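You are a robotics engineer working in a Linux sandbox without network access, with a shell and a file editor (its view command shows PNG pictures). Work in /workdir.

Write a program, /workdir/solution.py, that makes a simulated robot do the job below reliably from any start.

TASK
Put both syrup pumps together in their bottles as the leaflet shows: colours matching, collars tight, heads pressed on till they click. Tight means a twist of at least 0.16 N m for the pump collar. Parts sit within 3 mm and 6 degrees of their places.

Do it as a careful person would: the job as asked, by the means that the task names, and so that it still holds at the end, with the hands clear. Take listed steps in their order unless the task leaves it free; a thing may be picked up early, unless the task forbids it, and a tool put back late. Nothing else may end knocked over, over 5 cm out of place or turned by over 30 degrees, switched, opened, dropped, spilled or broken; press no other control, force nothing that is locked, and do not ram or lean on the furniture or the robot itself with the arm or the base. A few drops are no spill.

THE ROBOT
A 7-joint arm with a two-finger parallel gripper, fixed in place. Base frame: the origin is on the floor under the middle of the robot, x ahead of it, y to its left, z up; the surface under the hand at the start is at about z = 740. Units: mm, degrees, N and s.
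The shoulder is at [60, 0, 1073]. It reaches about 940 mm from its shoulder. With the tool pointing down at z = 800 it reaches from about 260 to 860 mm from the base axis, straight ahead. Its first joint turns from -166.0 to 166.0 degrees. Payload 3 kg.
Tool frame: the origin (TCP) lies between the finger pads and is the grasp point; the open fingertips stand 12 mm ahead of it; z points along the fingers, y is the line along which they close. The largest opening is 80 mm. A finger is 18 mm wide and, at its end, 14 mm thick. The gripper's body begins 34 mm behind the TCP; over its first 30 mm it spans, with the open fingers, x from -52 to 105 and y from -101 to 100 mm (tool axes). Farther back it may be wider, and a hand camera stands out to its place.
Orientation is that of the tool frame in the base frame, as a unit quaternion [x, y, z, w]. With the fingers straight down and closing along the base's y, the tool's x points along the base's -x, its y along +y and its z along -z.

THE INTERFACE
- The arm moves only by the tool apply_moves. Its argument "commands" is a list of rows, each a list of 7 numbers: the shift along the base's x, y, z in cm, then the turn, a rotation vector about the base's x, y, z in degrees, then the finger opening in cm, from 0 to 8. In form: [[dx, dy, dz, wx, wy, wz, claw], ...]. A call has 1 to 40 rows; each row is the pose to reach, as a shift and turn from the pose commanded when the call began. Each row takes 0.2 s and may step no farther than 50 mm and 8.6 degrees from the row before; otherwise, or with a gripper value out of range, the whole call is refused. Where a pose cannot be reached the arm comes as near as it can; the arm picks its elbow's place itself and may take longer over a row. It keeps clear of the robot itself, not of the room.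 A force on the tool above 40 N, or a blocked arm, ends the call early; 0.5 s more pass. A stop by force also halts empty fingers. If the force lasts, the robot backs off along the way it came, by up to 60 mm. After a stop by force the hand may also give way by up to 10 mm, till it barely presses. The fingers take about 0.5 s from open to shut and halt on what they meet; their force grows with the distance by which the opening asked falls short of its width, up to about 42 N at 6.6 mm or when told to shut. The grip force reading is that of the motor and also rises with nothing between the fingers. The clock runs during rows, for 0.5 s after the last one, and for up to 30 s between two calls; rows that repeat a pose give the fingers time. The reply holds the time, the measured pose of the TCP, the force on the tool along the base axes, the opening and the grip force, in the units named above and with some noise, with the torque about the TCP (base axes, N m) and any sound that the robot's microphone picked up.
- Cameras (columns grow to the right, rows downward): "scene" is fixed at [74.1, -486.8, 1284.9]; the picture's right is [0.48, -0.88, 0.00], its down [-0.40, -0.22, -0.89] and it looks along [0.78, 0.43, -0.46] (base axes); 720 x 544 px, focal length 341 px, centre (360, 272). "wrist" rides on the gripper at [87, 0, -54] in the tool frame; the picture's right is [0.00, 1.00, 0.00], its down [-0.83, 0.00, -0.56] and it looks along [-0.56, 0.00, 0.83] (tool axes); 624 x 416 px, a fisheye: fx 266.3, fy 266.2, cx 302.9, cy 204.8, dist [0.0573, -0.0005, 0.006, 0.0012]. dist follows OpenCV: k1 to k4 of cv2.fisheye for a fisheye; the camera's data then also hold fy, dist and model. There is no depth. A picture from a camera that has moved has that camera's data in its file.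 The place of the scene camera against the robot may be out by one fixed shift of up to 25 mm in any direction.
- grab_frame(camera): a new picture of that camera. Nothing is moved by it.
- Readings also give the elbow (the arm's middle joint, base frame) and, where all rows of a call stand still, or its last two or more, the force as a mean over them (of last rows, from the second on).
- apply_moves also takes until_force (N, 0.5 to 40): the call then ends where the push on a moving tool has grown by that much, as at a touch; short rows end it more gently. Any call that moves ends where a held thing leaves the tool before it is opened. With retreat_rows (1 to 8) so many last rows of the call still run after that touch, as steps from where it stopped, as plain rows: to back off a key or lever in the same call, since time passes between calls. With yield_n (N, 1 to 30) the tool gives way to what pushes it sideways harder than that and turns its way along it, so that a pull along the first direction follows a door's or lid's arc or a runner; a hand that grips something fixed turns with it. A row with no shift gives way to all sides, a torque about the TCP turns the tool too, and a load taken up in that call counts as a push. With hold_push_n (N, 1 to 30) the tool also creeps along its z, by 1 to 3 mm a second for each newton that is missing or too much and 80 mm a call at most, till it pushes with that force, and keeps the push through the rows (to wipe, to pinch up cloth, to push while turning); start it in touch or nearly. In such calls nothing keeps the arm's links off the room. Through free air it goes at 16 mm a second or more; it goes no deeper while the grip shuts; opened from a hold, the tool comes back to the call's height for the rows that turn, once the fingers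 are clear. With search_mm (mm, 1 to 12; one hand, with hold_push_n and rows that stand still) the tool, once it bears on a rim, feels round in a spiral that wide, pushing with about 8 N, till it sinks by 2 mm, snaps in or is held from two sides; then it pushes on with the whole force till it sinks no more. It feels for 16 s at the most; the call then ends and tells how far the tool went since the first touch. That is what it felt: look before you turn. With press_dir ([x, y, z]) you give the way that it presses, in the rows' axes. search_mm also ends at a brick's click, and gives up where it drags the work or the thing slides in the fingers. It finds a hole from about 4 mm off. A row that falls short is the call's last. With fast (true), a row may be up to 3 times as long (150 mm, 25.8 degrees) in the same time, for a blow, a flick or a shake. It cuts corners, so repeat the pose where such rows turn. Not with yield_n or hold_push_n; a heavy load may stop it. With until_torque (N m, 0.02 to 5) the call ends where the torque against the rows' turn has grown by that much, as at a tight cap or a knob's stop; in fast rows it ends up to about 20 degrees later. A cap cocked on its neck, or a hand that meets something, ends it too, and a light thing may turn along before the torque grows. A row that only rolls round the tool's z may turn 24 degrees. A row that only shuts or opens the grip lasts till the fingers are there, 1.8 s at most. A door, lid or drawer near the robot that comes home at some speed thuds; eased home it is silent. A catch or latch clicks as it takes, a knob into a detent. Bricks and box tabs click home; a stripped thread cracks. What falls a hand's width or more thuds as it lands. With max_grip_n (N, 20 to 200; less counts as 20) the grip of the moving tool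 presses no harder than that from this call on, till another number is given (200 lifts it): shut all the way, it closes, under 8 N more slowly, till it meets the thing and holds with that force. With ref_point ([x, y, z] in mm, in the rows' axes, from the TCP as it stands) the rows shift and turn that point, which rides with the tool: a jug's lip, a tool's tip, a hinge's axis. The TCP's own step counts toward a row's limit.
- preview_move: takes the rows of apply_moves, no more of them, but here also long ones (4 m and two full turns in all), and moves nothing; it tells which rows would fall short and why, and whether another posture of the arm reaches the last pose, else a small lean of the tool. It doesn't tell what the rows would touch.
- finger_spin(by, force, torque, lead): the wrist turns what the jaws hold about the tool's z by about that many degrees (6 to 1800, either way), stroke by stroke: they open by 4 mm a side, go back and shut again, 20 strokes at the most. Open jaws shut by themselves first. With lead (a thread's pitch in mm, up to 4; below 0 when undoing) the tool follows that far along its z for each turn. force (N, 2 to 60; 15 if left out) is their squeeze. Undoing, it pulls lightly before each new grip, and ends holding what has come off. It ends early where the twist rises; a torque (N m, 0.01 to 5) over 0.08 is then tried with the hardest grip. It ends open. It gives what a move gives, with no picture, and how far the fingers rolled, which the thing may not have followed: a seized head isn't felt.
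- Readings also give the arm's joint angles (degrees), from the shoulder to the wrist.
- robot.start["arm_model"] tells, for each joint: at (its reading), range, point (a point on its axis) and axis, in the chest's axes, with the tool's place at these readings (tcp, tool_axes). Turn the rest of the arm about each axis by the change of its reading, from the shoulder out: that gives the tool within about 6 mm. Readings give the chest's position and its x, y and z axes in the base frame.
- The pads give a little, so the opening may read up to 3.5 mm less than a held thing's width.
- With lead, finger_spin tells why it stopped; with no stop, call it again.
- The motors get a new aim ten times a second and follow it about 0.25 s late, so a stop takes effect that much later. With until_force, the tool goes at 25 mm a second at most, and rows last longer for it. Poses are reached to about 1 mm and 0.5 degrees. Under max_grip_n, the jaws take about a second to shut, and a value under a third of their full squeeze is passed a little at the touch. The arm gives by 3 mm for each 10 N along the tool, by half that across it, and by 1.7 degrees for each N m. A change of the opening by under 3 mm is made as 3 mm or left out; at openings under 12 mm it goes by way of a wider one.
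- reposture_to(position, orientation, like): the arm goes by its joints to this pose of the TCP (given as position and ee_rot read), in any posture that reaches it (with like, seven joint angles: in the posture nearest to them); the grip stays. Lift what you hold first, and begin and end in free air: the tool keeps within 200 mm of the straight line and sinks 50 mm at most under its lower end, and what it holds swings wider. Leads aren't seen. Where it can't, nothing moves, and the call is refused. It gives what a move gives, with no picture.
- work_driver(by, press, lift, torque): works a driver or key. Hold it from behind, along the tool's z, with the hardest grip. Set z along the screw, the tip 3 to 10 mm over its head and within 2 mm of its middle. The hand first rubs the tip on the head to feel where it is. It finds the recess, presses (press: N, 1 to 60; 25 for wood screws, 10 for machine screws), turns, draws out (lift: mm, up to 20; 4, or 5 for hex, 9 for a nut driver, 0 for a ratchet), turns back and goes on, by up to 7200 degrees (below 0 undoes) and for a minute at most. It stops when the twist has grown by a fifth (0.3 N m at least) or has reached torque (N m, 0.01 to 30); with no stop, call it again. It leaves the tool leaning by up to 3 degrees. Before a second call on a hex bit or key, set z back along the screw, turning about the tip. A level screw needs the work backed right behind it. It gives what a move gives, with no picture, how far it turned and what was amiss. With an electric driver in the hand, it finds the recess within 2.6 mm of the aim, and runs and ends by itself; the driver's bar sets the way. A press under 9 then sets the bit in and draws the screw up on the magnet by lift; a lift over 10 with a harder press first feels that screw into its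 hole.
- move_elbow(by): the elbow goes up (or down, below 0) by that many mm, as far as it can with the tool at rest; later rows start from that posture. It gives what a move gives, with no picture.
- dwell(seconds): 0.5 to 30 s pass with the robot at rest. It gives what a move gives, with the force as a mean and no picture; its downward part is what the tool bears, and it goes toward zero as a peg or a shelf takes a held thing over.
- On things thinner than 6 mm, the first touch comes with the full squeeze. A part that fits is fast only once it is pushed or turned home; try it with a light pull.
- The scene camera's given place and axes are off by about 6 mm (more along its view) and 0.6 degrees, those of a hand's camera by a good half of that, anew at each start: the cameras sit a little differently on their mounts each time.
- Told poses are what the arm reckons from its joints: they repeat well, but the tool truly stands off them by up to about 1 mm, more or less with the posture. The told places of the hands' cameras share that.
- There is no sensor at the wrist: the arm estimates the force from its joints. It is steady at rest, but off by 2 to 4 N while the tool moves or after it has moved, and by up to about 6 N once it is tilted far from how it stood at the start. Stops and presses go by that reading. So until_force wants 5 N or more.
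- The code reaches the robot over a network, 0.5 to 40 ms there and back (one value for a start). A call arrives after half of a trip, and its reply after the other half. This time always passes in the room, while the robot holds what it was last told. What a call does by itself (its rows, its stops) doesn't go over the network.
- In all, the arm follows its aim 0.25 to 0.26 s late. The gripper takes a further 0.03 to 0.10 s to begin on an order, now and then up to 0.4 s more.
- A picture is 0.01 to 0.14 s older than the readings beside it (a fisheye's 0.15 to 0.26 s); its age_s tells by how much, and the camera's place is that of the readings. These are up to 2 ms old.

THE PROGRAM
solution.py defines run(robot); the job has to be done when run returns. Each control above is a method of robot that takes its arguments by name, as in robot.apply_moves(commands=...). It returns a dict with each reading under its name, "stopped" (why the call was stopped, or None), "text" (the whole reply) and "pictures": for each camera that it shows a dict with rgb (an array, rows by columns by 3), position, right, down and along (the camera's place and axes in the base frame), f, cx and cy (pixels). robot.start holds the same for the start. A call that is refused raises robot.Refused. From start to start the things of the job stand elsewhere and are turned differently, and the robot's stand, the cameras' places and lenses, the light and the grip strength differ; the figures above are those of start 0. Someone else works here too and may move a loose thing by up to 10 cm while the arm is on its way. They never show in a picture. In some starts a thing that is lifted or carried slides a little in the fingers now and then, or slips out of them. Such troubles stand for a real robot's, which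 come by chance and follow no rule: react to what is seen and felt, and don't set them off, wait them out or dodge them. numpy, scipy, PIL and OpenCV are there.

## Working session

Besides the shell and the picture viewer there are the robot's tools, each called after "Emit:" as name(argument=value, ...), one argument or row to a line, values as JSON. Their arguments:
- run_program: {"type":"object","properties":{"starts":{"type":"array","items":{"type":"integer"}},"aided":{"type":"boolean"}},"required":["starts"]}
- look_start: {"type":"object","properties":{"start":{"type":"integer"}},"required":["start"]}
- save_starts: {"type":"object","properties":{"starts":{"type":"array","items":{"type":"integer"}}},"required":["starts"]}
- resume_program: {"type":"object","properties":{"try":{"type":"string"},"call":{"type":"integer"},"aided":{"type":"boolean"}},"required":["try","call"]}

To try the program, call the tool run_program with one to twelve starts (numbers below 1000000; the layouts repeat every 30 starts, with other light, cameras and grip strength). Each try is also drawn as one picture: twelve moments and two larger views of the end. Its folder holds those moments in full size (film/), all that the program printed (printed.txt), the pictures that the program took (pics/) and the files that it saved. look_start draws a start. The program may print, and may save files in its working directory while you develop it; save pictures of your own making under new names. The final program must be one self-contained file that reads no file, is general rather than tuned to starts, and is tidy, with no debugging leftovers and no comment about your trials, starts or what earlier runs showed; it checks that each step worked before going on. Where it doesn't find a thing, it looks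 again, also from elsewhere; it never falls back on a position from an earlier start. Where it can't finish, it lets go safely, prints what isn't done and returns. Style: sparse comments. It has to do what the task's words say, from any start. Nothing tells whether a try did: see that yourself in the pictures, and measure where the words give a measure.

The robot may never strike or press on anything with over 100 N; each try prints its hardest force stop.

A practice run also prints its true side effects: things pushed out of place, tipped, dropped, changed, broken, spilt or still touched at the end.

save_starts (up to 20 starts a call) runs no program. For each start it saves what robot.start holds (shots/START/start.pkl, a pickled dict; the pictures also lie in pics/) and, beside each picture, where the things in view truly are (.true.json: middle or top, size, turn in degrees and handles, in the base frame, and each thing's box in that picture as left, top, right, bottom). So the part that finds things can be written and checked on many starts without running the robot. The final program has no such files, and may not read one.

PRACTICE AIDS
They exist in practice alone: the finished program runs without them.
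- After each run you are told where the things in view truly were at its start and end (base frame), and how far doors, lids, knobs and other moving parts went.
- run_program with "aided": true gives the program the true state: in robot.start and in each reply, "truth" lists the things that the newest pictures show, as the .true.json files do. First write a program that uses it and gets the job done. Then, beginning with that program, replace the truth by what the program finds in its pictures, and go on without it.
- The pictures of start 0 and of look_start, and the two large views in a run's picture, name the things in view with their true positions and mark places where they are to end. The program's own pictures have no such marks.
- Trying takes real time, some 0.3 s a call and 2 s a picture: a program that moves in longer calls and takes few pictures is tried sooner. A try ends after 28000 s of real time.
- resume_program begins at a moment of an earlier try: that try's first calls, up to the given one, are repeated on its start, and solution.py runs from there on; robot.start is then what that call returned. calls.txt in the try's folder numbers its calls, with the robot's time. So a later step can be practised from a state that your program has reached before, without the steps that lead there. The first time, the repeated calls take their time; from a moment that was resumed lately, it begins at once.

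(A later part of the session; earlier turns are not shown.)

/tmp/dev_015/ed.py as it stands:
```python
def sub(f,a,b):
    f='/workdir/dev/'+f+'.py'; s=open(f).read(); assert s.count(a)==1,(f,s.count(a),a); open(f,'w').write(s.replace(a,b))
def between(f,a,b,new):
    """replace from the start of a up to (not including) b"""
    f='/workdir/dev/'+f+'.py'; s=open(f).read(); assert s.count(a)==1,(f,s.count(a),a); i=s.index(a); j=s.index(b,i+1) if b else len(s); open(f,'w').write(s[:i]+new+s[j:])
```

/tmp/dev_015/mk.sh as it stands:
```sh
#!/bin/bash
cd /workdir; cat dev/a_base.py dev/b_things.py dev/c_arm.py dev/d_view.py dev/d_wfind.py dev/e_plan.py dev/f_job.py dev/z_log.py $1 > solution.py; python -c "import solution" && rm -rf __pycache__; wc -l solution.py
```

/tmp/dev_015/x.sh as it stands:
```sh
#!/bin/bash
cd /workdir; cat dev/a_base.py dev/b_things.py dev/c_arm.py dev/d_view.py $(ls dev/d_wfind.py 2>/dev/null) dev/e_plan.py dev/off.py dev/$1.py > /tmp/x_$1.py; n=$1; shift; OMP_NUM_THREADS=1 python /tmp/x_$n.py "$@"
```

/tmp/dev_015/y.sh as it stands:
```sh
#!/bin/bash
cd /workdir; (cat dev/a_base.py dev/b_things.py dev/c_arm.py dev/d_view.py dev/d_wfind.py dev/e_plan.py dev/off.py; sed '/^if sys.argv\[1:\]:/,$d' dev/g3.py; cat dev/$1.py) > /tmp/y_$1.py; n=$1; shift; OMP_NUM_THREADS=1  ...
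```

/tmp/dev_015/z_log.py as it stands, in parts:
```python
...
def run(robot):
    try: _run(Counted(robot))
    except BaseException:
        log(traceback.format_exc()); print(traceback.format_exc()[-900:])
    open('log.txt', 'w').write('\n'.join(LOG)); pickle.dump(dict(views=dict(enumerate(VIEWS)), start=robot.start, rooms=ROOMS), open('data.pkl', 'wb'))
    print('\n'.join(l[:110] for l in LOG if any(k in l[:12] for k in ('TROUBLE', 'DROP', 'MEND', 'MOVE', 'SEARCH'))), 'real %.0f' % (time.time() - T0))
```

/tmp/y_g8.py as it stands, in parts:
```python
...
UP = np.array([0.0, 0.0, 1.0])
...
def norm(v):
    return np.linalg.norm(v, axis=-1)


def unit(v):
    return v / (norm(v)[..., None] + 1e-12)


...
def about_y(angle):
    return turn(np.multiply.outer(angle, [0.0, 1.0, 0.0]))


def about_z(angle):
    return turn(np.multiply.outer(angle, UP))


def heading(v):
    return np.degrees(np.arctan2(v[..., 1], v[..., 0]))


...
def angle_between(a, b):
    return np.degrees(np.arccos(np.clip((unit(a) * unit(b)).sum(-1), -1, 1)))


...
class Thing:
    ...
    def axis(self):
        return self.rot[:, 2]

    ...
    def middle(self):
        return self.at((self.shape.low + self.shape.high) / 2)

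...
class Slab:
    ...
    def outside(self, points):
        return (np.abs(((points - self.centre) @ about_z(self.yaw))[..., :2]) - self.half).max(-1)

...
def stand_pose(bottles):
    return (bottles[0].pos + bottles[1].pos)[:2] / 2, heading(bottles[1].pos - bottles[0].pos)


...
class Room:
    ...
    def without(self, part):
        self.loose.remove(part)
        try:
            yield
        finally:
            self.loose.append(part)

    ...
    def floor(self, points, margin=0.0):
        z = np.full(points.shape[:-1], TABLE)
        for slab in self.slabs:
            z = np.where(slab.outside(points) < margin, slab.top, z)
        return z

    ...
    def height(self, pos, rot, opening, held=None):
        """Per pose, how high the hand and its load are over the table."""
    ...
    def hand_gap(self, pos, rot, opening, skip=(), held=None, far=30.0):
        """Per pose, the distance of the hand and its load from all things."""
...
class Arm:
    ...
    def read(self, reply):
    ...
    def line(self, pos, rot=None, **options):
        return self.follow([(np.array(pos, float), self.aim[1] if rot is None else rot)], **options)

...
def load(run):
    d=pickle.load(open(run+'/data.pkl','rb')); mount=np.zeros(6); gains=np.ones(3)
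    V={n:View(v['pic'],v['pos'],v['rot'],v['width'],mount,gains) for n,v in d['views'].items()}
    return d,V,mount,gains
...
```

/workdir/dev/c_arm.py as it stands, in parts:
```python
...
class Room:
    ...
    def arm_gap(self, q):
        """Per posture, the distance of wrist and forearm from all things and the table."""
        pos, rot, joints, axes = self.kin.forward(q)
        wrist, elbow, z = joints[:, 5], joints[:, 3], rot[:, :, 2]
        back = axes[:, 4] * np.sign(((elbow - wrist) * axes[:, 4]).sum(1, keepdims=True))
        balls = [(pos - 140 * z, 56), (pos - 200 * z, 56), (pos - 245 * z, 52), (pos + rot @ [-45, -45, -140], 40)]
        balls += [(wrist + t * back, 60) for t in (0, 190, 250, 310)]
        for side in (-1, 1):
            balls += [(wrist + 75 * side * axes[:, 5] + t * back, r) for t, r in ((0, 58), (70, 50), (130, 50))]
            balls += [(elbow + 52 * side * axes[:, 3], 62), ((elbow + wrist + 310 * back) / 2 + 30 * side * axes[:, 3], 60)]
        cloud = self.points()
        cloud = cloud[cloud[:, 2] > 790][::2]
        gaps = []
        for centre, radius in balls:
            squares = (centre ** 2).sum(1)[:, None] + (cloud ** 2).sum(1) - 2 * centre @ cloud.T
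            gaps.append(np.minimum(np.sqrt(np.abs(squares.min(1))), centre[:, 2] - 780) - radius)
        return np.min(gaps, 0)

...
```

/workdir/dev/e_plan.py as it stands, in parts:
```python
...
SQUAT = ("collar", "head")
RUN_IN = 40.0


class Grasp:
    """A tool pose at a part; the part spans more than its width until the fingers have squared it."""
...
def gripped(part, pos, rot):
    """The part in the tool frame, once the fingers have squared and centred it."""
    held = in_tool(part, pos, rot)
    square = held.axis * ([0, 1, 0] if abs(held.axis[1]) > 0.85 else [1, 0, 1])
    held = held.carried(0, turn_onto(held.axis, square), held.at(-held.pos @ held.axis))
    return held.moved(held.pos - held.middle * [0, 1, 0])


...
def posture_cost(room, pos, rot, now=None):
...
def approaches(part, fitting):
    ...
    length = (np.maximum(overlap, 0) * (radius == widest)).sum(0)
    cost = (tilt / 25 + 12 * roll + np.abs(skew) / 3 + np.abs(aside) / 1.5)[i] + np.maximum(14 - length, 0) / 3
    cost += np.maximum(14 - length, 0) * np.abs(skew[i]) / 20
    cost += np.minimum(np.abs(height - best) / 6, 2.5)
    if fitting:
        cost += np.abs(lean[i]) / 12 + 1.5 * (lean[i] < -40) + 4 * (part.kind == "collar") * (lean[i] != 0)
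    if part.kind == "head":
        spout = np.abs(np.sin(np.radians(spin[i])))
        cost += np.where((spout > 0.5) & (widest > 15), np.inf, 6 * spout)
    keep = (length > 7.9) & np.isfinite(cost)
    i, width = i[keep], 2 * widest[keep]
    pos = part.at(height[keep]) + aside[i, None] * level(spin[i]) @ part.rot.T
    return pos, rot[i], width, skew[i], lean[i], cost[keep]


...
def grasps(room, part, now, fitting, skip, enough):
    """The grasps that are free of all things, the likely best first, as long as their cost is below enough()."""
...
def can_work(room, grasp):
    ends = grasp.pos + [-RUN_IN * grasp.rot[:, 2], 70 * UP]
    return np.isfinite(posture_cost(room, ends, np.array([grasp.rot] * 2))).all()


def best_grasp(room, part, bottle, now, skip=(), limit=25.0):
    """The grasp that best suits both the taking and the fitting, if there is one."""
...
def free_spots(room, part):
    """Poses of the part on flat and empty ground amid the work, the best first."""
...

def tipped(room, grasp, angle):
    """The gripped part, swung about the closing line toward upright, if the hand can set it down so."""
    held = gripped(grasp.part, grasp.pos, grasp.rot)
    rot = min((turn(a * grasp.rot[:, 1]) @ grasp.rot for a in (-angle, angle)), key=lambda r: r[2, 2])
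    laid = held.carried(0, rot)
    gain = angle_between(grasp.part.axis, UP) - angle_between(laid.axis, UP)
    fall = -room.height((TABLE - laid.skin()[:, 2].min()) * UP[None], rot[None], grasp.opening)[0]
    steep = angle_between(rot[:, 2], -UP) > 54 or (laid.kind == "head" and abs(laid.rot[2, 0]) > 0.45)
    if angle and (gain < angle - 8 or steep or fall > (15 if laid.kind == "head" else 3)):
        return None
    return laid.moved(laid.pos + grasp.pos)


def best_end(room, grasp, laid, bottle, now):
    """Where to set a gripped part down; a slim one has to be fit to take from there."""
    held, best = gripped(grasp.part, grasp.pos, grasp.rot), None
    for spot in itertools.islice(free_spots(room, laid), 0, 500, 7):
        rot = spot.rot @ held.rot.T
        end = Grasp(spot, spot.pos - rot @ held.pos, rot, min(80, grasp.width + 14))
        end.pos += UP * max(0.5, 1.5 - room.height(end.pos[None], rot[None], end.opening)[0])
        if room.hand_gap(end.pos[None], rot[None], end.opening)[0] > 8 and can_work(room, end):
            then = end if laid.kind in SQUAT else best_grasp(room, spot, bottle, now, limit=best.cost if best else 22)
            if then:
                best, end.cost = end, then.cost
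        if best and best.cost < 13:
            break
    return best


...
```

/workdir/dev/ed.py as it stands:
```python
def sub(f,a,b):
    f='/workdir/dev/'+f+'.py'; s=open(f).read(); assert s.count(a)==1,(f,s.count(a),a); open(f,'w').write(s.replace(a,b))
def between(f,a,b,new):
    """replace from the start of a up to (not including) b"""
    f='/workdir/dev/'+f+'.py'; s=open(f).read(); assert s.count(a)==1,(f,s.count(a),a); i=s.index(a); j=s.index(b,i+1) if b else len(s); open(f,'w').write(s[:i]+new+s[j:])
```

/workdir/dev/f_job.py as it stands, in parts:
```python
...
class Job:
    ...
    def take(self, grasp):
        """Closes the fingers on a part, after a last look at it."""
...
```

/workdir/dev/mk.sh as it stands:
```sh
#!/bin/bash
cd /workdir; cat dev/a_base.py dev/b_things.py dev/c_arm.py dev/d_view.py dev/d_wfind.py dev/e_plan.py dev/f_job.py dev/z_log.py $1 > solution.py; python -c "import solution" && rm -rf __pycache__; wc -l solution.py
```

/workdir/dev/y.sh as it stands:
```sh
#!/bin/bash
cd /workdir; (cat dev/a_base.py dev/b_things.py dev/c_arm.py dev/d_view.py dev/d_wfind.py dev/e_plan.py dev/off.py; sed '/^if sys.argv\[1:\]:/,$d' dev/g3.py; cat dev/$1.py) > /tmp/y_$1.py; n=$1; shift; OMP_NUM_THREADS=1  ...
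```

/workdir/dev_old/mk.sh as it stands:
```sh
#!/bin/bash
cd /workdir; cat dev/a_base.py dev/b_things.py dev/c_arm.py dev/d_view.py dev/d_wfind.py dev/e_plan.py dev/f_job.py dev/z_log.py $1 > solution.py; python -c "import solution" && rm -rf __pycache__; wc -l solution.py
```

```bash
cd /workdir; cat > dev/g10.py <<'E'
q=np.array([0,20,0,100,0,60,0.])
def log(*a): pass
for f in sys.argv[1:]:
    room,p,b=pickle.load(open(f,'rb'))
    if p not in room.loose: room.loose.append(p)
    print(f,p.middle.round(),p.axis.round(2),p.rot[:,0].round(2),'az',heading(p.middle).round(),'floor',room.floor(p.middle), 'leaf',room.leaflet.outside(p.middle).round(), 'bottles',[round(norm((p.middle-x.pos)[:2])) for x in room.bottles])
    res={}
    for g,lean in grasps(room,p,q,False,[],lambda:30):
        t=round(angle_between(g.rot[:,2],-UP)/5)*5*np.sign(-g.rot[:,2]@p.axis)
        key=(round(g.width),int(t),'c' if g.rot[2,0]<0 else 'b')
        if key not in res or (not res[key][1] and tipped(room,g,72)): res[key]=(round(g.cost),bool(tipped(room,g,72)),can_work(room,g),round((g.pos-p.pos)@p.axis))
    print('   ',' '.join('%s:%s'%(k,v) for k,v in sorted(res.items()) if k[0]>25 and k[1]>=15).replace(' ','').replace("'",''))
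E
timeout 500 dev/y.sh g10 /tmp/loop8_11_*.pkl
```

```text
/tmp/loop8_11_0.pkl [565. 351. 761.] [0. 1. 0.] [ 1.  -0.  -0.3] az 32.0 floor 744.0 leaf 129.0 bottles [327, 373]
    (26,15,b):(10,False,np.True_,0)(26,15,c):(19,False,np.False_,0)(26,20,b):(11,False,np.True_,0)(26,20,c):(24,True,np.True_,0)(26,25,b):(13,False,np.True_,-2)(26,25,c):(26,True,np.True_,-2)(26,30,b):(16,False,np.True_,-2)(26,30,c):(23,True,np.False_,-2)(26,35,b):(14,False,np.True_,-2)(26,35,c):(23,False,np.True_,-2)(26,40,b):(16,False,np.True_,-2)(26,45,b):(25,True,np.True_,-2)(26,50,b):(29,False,np.True_,-2)
/tmp/loop8_11_1.pkl [588.  59. 757.] [-1.  0.  0.] [-0.   1.  -0.3] az 6.0 floor 740.0 leaf 107.0 bottles [223, 166]
    (26,15,b):(15,False,np.True_,-2)(26,15,c):(14,False,np.True_,0)(26,20,b):(22,False,np.True_,2)(26,20,c):(24,False,np.True_,0)(26,25,b):(23,False,np.True_,0)(26,25,c):(26,False,np.True_,0)(26,30,b):(23,False,np.True_,-2)(26,30,c):(28,False,np.True_,0)(26,35,b):(28,False,np.True_,-2)(26,40,b):(29,False,np.True_,-2)
/tmp/loop8_11_5.pkl [617. 449. 761.] [-0.1  1.   0. ] [ 0.9  0.1 -0.3] az 36.0 floor 744.0 leaf 127.0 bottles [360, 236]
    (26,15,b):(10,False,np.True_,0)(26,15,c):(27,False,np.True_,0)(26,20,b):(11,False,np.True_,0)(26,20,c):(20,False,np.True_,2)(26,25,b):(13,False,np.True_,-2)(26,25,c):(25,False,np.True_,0)(26,30,b):(16,False,np.True_,-2)(26,30,c):(27,False,np.True_,-2)(26,35,b):(14,False,np.True_,-2)(26,35,c):(26,False,np.True_,-2)(26,40,b):(16,False,np.False_,-2)(26,45,b):(25,False,np.False_,-2)(26,50,b):(30,False,np.True_,-4)
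```

```bash
cd /workdir/dev; python - <<'E'
from ed import *
sub('c_arm','cloud = cloud[cloud[:, 2] > 790][::2]','cloud = np.vstack([cloud[cloud[:, 2] > 790][::2], cloud[np.abs(cloud[:, 2] - 778) < 12][::7]])')
sub('c_arm','centre[:, 2] - 780)','centre[:, 2] - 764)')
s=open('e_plan.py').read()
i=s.index('def best_end(')
s=s[:i]+'''def holds_for_moving(room, part, now, angle, skip=(), limit=35.0):
    """The best few grasps for laying a part down tipped by an angle, each with the part as it will then hang."""
    found = []
    for grasp, _ in grasps(room, part, now, False, skip, lambda: limit):
        laid = tipped(room, grasp, angle)
        if laid and can_work(room, grasp):
            found.append((grasp, laid))
            limit = min(limit, grasp.cost + 1) * (len(found) < 20)
    return sorted(found, key=lambda f: f[0].cost)[:3]


def best_end(room, grasp, laid, bottle, now):
    """Where to set a gripped part down, so that it can be fitted or stood up from there."""
    held, best = gripped(grasp.part, grasp.pos, grasp.rot), None
    swung = angle_between(laid.axis, grasp.part.axis) > 50
    for spot in itertools.islice(free_spots(room, laid), 0, 500, 7):
        rot, limit = spot.rot @ held.rot.T, best.cost if best else 22
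        end = Grasp(spot, spot.pos - rot @ held.pos, rot, min(80, grasp.width + 14))
        end.pos += UP * max(0.5, 1.5 - room.height(end.pos[None], rot[None], end.opening)[0])
        if room.hand_gap(end.pos[None], rot[None], end.opening)[0] < 8 or not can_work(room, end):
            continue
        if swung:
            return end
        if needs_tipping(spot):
            then = [hold for hold, _ in holds_for_moving(room, spot, now, TIP, limit=limit)]
        else:
            then = [best_grasp(room, spot, bottle, now, limit=limit)]
        if any(then):
            best, end.cost = end, then[0].cost
            if best.cost < 13:
                break
    return best


def best_move(room, part, bottle, now, skip=()):
    """A grasp and a pose for setting the part down: tipped toward upright, or where it is easier to take."""
    for angle in (TIP, 0) if needs_tipping(part) else (0,):
        for grasp, laid in holds_for_moving(room, part, now, angle, skip):
            with room.without(part):
                end = best_end(room, grasp, laid, bottle, now)
            if end:
                return grasp, end
    return None

'''
s=s.replace('''def tipped(room, grasp, angle):''','''def needs_tipping(part):
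    return part.kind in SQUAT and part.axis[2] < 0.7


def tipped(room, grasp, angle):''')
s=s.replace('RUN_IN = 40.0\n','RUN_IN, TIP = 40.0, 72.0\n')
s=s.replace('''    ends = grasp.pos + [-RUN_IN * grasp.rot[:, 2], 70 * UP]
    return np.isfinite(posture_cost(room, ends, np.array([grasp.rot] * 2))).all()''','''    ends = grasp.pos + [0 * UP, -RUN_IN * grasp.rot[:, 2], 70 * UP]
    return np.isfinite(posture_cost(room, ends, np.array([grasp.rot] * 3))).all()''')
open('e_plan.py','w').write(s)
E
cd ..; rm -f /tmp/loop8_* /tmp/fail8_*; (timeout 560 dev/y.sh g8 11 24 head > /tmp/a.txt 2>&1 &) ; timeout 560 dev/y.sh g8 12 36; sleep 5; cat /tmp/a.txt
```

```text
0 17 collar r819 d86 [89] move13 [89] fit11/55 25s
1 25 head r690 d103 [89] move15 [90] move7 [90] move7 [90] move7 [90] move7 26s
2  4 head r792 d96 [179] move10 [89] move11 [0] fit4/15 5s
4 26 head r657 d144 [179] move10 [89] move27 [0] fit1/0 16s
9  5 head r777 d90 [89] move29 [0] fit1/0 3s
10 17 head r767 d67 [0] FAIL 2s
13  2 collar r613 d86 [0] FAIL 5s
14 12 head r684 d114 [179] move13 [89] move13 [0] fit1/0 12s
16 17 collar r673 d84 [90] move9 [90] fit14/-70 16s
17 15 head r691 d159 [89] move15 [0] fit1/0 3s
18  8 head r598 d91 [89] move11 [90] move7 [90] move7 [90] move7 [90] move7 28s
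19 14 head r631 d134 [179] move11 [89] move7 [89] move12 [0] fit1/0 19s
23 11 head r679 d151 [89] move13 [0] fit1/0 2s
24  9 collar r763 d75 [89] move12 [0] fit1/0 9s
26  9 head r658 d135 [179] move15 [89] move9 [89] move10 [0] fit8/15 19s
28  6 collar r735 d75 [90] move8 [0] fit1/0 5s
29 11 collar r631 d166 [179] move4 [89] fit10/55 20s
30 17 head r668 d199 [89] move10 [90] move11 [0] fit1/0 5s
31 21 head r723 d81 [89] move32 [0] fit1/0 1s
33 13 collar r580 d145 [179] move7 [89] fit10/55 14s
{'ok1': 10, 'loop': 2, 'ok2': 4, 'ok0': 16, 'fail': 2, 'ok3': 2}
0  3 head r668 d132 [179] move10 [89] move23 [0] fit1/0 11s
1 16 head r726 d104 [89] move8 [89] move10 [0] fit6/0 26s
3 10 head r630 d98 [179] move10 [89] move19 [0] fit1/0 8s
4  8 head r679 d76 [0] FAIL 2s
5 25 head r697 d125 [179] move11 [89] move7 [89] move7 [89] move7 [89] move7 49s
7 27 head r760 d195 [89] move7 [89] move13 [0] fit3/-10 27s
8 13 head r752 d207 [89] move7 [89] move12 [0] fit1/0 6s
10  3 head r688 d138 [179] move10 [89] move16 [0] fit1/0 8s
11  3 head r628 d338 [89] move11 [0] fit1/0 2s
12 15 head r649 d129 [89] move8 [89] move10 [0] fit1/0 12s
13  9 head r711 d291 [89] move11 [0] fit1/0 2s
14 10 head r672 d204 [179] move11 [89] move15 [0] fit2/0 10s
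15 13 head r704 d193 [89] move18 [0] fit1/0 2s
16  6 head r602 d67 [89] FAIL 1s
17 26 head r701 d94 [179] move7 [179] move10 [89] move7 [89] move11 [0] fit1/0 48s
18 14 head r690 d85 [89] move13 [89] move11 [0] fit4/0 8s
19 15 head r609 d126 [179] move10 [89] move20 [0] fit1/0 11s
20 20 head r685 d119 [89] move10 [90] move11 [0] fit1/0 5s
```

```bash
cd /workdir/dev; python - <<'E'
from ed import *
sub('e_plan','itertools.islice(free_spots(room, laid), 0, 500, 7)','itertools.islice(free_spots(room, laid), 0, 2500 if swung else 500, 7)')
E
cd ..; cat > dev/g11.py <<'E'
q=np.array([0,20,0,100,0,60,0.])
def log(*a): pass
for f in sys.argv[1:]:
    room,p,b=pickle.load(open(f,'rb'))
    if p not in room.loose: room.loose.append(p)
    c,yaw=stand_pose(room.bottles); R=about_z(yaw); t=time.time()
    m=best_move(room,p,b,q)
    print(f[5:],p.kind,'r%d'%norm(p.middle[:2]),'stand frame',((p.middle-[*c,0])@R).round(),(p.axis@R).round(1),(p.rot[:,0]@R).round(1),'robot dir',(unit(-p.middle*[1,1,0])@R).round(1),'leaf',room.leaflet.outside(p.middle).round(),(unit((room.leaflet.centre-p.middle)*[1,1,0])@R).round(1),'->',m and (round(m[0].cost),round(angle_between(m[1].part.axis,UP))),'%ds'%(time.time()-t))
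E
timeout 500 dev/y.sh g11 /tmp/loop8_*.pkl /tmp/fail8_*.pkl; tail -4 /tmp/a.txt
```

```text
loop8_11_5.pkl head r779 stand frame [297.  10. 761.] [-0.1  1.   0. ] [ 0.9  0.1 -0.3] robot dir [-0.6  0.8  0. ] leaf 147.0 [-0.8  0.6  0. ] -> (12, 18) 1s
loop8_12_1.pkl head r764 stand frame [298.  30. 761.] [ 0.8 -0.6 -0. ] [-0.6 -0.7 -0.3] robot dir [-0.6  0.8  0. ] leaf 127.0 [-0.8  0.6  0. ] -> (12, 18) 1s
loop8_12_18.pkl head r800 stand frame [  0. 313. 761.] [ 0.1 -1.  -0. ] [-1.  -0.1 -0.3] robot dir [ 0.9 -0.5  0. ] leaf 177.0 [-0.7 -0.7  0. ] -> (10, 18) 1s
fail8_11_16.pkl head r602 stand frame [-66. -67. 761.] [0.6 0.8 0. ] [-0.8  0.6 -0.3] robot dir [ 0.1 -1.   0. ] leaf 101.0 [ 0.1 -1.   0. ] -> None 1s
fail8_11_22.pkl head r954 stand frame [-175. -114.  752.] [0. 0. 1.] [1.  0.1 0. ] robot dir [0.9 0.4 0. ] leaf 452.0 [0.9 0.4 0. ] -> None 0s
fail8_11_4.pkl head r679 stand frame [ 29.  69. 756.] [0. 0. 1.] [-0.9  0.4  0. ] robot dir [ 1.  -0.2  0. ] leaf 226.0 [-1.  -0.1  0. ] -> None 0s
fail8_12_10.pkl head r767 stand frame [-30. -59. 756.] [0. 0. 1.] [-0.6 -0.8  0. ] robot dir [0.8 0.6 0. ] leaf 295.0 [0.9 0.5 0. ] -> None 0s
fail8_12_13.pkl collar r613 stand frame [138. -43. 761.] [0. 0. 1.] [-1.   0.1  0. ] robot dir [1.  0.1 0. ] leaf 58.0 [ 1.  -0.1  0. ] -> None 2s
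21 29 head r680 d123 [89] move8 [89] move12 [0] fit2/-5 5s
22  4 head r954 d160 [0] FAIL 1s
23 12 head r733 d235 [179] move10 [89] move19 [0] fit1/0 6s
{'ok2': 13, 'ok0': 3, 'fail': 3, 'loop': 1, 'ok1': 3, 'ok4': 1}
```

```bash
cd /workdir/dev; python - <<'E'
from ed import *
sub('e_plan','(spout > 0.5) & (widest > 15)','(spout > 0.72) & (widest > 15)')
E
cd ..; cat dev/t7.py; (timeout 560 dev/y.sh g7 5 40 > /tmp/a.txt 2>&1 &); timeout 100 dev/y.sh g11 /tmp/fail8_*.pkl | sed 's/stand frame.*->/->/'; timeout 450 dev/x.sh t7 all 2>&1 | tail -60
```

```text
import re,glob
ims=[]; J=[]
def log(*a):
    if a[0]=='mouth' and len(sys.argv)>2: J.append(a[1])
    if 'judge' in a[0]: J.append('%d:%s'%(angle_between(a[3],UP),a[4].replace(' ','/').replace('0.','.')))
for f in sorted(glob.glob('runs/017_*')):
    d,V,mount,gains=load(f); k=0
    for l in open(f+'/log.txt'):
        m=re.match(r'SAMPLE (.*?) (\d+) (\d+) \[(.*?)\] (\d+)',l)
        if not m: continue
        k+=1
        if int(m[5])<3 and sys.argv[1:]!=['all']: continue
        room=room_of(d,V,mount,gains,k); c=np.array(m[4].split(),float); i,n=int(m[2]),int(m[3]); w=m[1].split(); kind,col=w[-1],(w[0] if len(w)>1 else None)
        room.loose=[t for t in room.loose if norm(t.middle-c)>25]
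        for vs in ([V[j] for j in range(i,i+4)],[V[j] for j in range(i,i+n)]):
            h=Hunt(room,vs,kind,col); P=h.places(c+[40,30,0],320); J.clear(); t0=time.time()
            j=np.argmin([norm((p-c)[:2]) for p in P]) if P else -1
            mark,part=h.judge(P[j]) if P else (0,None)
            print(f[14:],i,kind,'t'+m[5],'rank',j,'mark %.2f'%mark, part and 'tilt %d err %s'%(angle_between(part.axis,UP),part.middle+(kind=='head')*15*part.rot[:,0]-c),' '.join(J),'%ds'%(time.time()-t0))
            if int(m[5])>3: ims.append(overlay(V[i+n-1],[part] if part else [],crop=(c,45),size=200,name='%s %d t%s'%(f[14:],i,m[5])))
sheet(ims,6)
fail8_11_16.pkl head r602 -> None 1s
fail8_11_22.pkl head r954 -> None 1s
fail8_11_4.pkl head r679 -> (13, 0) 2s
fail8_12_10.pkl head r767 -> None 1s
fail8_12_13.pkl collar r613 -> None 2s
12 15 head t0 rank 0 mark 1.94 tilt 0 err [0.7 0.8 0. ] 65:.70/1.20 87:.73/1.19 0:.91/1.94 178:.73/1.47 2s
12 15 head t0 rank 0 mark 1.99 tilt 0 err [0.7 0.8 0. ] 62:.60/1.17 97:.67/1.21 0:.94/1.99 179:.69/1.42 3s
12 23 collar t90 rank 0 mark 1.70 tilt 87 err [ 0.1  0.4 -1.5] 92:.88/1.43 0:.76/.95 87:.88/1.70 179:.76/1.20 1s
12 23 collar t90 rank 0 mark 1.78 tilt 90 err [-0.2  1.3 -0.3] 90:.89/1.45 0:.66/.78 90:.89/1.78 179:.66/1.09 1s
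12 30 collar t0 rank 0 mark 1.90 tilt 0 err [1.  1.9 0.5] 79:.78/.92 0:.87/1.90 101:.78/1.19 179:.87/1.37 0s
12 30 collar t0 rank 0 mark 2.01 tilt 0 err [0.6 1.4 0.5] 80:.82/1.03 0:.95/2.01 103:.82/1.15 179:.95/1.45 1s
12 39 collar t0 rank 0 mark 1.98 tilt 0 err [0.5 1.7 0.5] 84:.72/.83 0:.93/1.98 95:.72/1.03 179:.93/1.41 1s
12 39 collar t0 rank 0 mark 2.02 tilt 0 err [0.6 1.6 0.5] 91:.75/1.11 0:.95/2.02 84:.75/.86 179:.95/1.44 1s
12 46 head t0 rank 0 mark 2.04 tilt 0 err [-0.1  1.4  0. ] 62:.73/1.30 84:.75/1.23 0:.93/2.04 177:.73/1.47 2s
12 46 head t0 rank 0 mark 2.05 tilt 0 err [-0.   1.5  0. ] 78:.69/1.18 80:.73/1.21 0:.95/2.05 178:.70/1.44 2s
12 53 collar t90 rank 0 mark 1.78 tilt 89 err [ 0.3  1.1 -0.7] 90:.88/1.54 0:.72/.89 89:.88/1.78 179:.72/1.12 1s
12 53 collar t90 rank 0 mark 1.75 tilt 89 err [ 0.1  1.1 -0.1] 90:.84/1.38 0:.60/.67 89:.84/1.75 179:.60/1.02 1s
14 17 head t180 rank 0 mark 1.80 tilt 179 err [-0.8 -0.4  0. ] 84:.69/1.27 103:.57/1.08 17:.71/1.56 179:.87/1.80 2s
14 17 head t180 rank 0 mark 1.89 tilt 179 err [-0.9 -0.6  0. ] 81:.71/1.32 100:.65/1.19 14:.71/1.49 179:.91/1.89 2s
14 24 head t88 rank 0 mark 1.31 tilt 88 err [-0.2  0.7  0.6] 83:.49/1.03 88:.60/1.31 0:.61/1.23 1s
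14 24 head t88 rank 0 mark 1.28 tilt 88 err [-0.2  0.2  0.9] 92:.44/.92 88:.49/1.28 0:.58/1.21 2s
14 31 collar t0 rank 0 mark 1.89 tilt 0 err [-0.8  0.1  0.5] 102:.70/.85 0:.89/1.89 77:.70/.93 179:.89/1.31 1s
14 31 collar t0 rank 0 mark 1.86 tilt 0 err [-0.7 -0.1  0.5] 93:.65/1.00 0:.88/1.86 84:.65/.73 179:.88/1.29 1s
14 38 collar t180 rank 0 mark 1.72 tilt 179 err [-0.4 -0.1  0.5] 94:.68/1.13 0:.79/1.34 81:.68/.85 179:.79/1.72 0s
14 38 collar t180 rank 7 mark 0.37 tilt 87 err [-106.9  -21.4    9.6] 91:.19/.13 0:.13/.06 87:.19/.37 179:.13/.34 1s
14 48 collar t0 rank 0 mark 1.95 tilt 0 err [-0.8  0.   0.5] 93:.72/.82 0:.92/1.95 84:.72/1.06 179:.92/1.39 1s
14 48 collar t0 rank 0 mark 1.99 tilt 0 err [-0.7  0.1  0.5] 101:.76/1.17 0:.95/1.99 78:.76/.87 179:.95/1.43 1s
15 19 head t0 rank 0 mark 1.81 tilt 0 err [ 0.1 -1.6  0. ] 93:.62/1.09 80:.66/1.16 0:.83/1.81 179:.66/1.35 2s
15 19 head t0 rank 0 mark 1.83 tilt 0 err [-0.  -1.4  0. ] 93:.60/1.11 75:.67/1.18 0:.85/1.83 178:.62/1.32 2s
15 26 head t0 rank 0 mark 1.88 tilt 0 err [ 0.4 -0.9  0. ] 81:.73/1.28 85:.73/1.19 0:.92/1.88 177:.79/1.50 2s
15 26 head t0 rank 0 mark 1.93 tilt 0 err [ 0.5 -1.   0. ] 81:.75/1.32 77:.75/1.25 0:.95/1.93 178:.68/1.36 2s
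15 33 collar t90 rank 0 mark 1.51 tilt 90 err [-0.1  1.  -2. ] 90:.85/1.15 16:.75/.92 90:.85/1.51 179:.75/1.08 0s
15 33 collar t90 rank 0 mark 1.78 tilt 90 err [ 0.3 -0.6 -0.9] 90:.94/1.38 10:.72/.88 90:.94/1.78 169:.72/1.16 1s
15 40 collar t0 rank 0 mark 1.89 tilt 0 err [ 0.1 -1.3  0.5] 93:.82/.94 0:.93/1.89 95:.82/1.13 179:.93/1.36 1s
15 40 collar t0 rank 0 mark 1.94 tilt 0 err [ 0.2 -1.3  0.5] 84:.83/1.17 0:.95/1.94 83:.83/.92 179:.95/1.41 1s
15 47 head t0 rank 0 mark 1.88 tilt 0 err [ 0.2 -1.4  0. ] 78:.60/1.09 99:.63/1.13 0:.82/1.88 177:.64/1.35 2s
15 47 head t0 rank 0 mark 1.93 tilt 0 err [ 0.2 -1.5  0. ] 73:.64/1.23 92:.60/1.16 0:.86/1.93 178:.66/1.37 2s
15 57 collar t0 rank 0 mark 1.89 tilt 0 err [-0.1 -0.1  0.5] 87:.81/1.13 0:.93/1.89 95:.81/.95 179:.93/1.37 1s
15 57 collar t0 rank 0 mark 1.94 tilt 0 err [0.4 0.1 0.5] 92:.81/1.06 0:.95/1.94 79:.81/.94 179:.95/1.41 1s
15 64 head t0 rank 0 mark 1.88 tilt 0 err [ 0.3 -1.7  0. ] 106:.67/1.13 88:.67/1.15 0:.86/1.88 177:.72/1.46 2s
15 64 head t0 rank 0 mark 1.92 tilt 0 err [ 0.3 -1.6  0. ] 70:.62/1.19 106:.63/1.21 0:.88/1.92 164:.67/1.37 2s
15 74 collar t0 rank 0 mark 1.90 tilt 0 err [ 0.4 -1.2  0.5] 105:.85/1.24 0:.93/1.90 75:.85/.95 179:.93/1.36 0s
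15 74 collar t0 rank 0 mark 1.98 tilt 0 err [ 0.2 -1.2  0.5] 101:.79/1.16 0:.95/1.98 80:.79/.91 179:.95/1.43 1s
3 17 head t95 rank 0 mark 1.37 tilt 96 err [-1.4  1.4 -2.3] 96:.67/1.37 102:.46/.91 0s
3 17 head t95 rank 0 mark 1.57 tilt 97 err [-0.  -0.1 -0.9] 97:.81/1.57 97:.52/1.16 179:.50/.94 2s
3 26 collar t19 rank 0 mark 1.73 tilt 18 err [-0.9  0.3 -1.3] 85:.70/.81 18:.82/1.73 95:.70/.95 161:.82/1.32 1s
3 26 collar t19 rank 0 mark 1.76 tilt 18 err [-0.8  0.5 -1.2] 91:.70/.83 18:.78/1.76 85:.70/.90 161:.78/1.20 1s
```

```bash
cd /workdir; cat /tmp/a.txt | tail -15; cat > dev/inject2.py <<'E'

RNG = np.random.default_rng(int(time.time() * 1000) % 100000)
TILT = dict(collar=1, head=1)
_lift = Job.lift
def lift(self):
    _lift(self); arm = self.arm; h = arm.held
    if TILT.get(h.kind, 0) > 0 and RNG.random() < 0.6:
        for a in RNG.permutation([-55, 55]):
            rot = arm.rot @ about_y(float(a)); pos = arm.pos + 10 * UP
            if np.isfinite(posture_cost(self.room, pos[None], rot[None]))[0] and self.room.hand_gap(pos[None], rot[None], 70)[0] > 20 and self.room.height(pos[None], rot[None], 70)[0] > 10:
                TILT[h.kind] -= 1
                arm.line(pos, rot); log('INJECT', h.kind, a, arm.pos)
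                self.robot.apply_moves(commands=[[0.0] * 6 + [min(8, arm.width / 10 + 1.5)]] * 4)
                arm.read(self.robot.apply_moves(commands=[[0.0] * 7] * 2))
                return
Job.lift = lift
E
sed -i "s/'SEARCH'))/'SEARCH', 'INJECT'))/" dev/z_log.py; dev/mk.sh dev/inject2.py
```

```text
1  8 b19/ 80 MOVE20,6(26s) s 0/  0 s 8/ 65 p 0/  0 p 0/  0
5 13 b16/ 85 MOVE10,6 s 0/  0 s 1/  0 p 0/  0 p13/-75
7 23 b 9/ 70 b11/ 40 s 3/  0 s14/ 70 p 0/  0 p 7/ 30(8s)
10 10 b11/-90 MOVE16,7 s 8/ 55 s 8/ 65 p 0/  0 p12/ 60
11 21 b11/ 60 MOVE8,11 s 2/  0 s 8/-20 p 0/  0 p 0/  0
14 21 b15/-85 MOVE6,9 s 0/  0 s 1/  0 p 0/  0 p 0/  0
15  1 b 9/ 45 MOVE9,10 s 5/ 10 s12/ 65 p 0/  0 p 0/  0
20 12 b15/ 75 MOVE7,6 s 0/  0 s 0/  0 p11/ 80 p 0/  0
1917 solution.py
```

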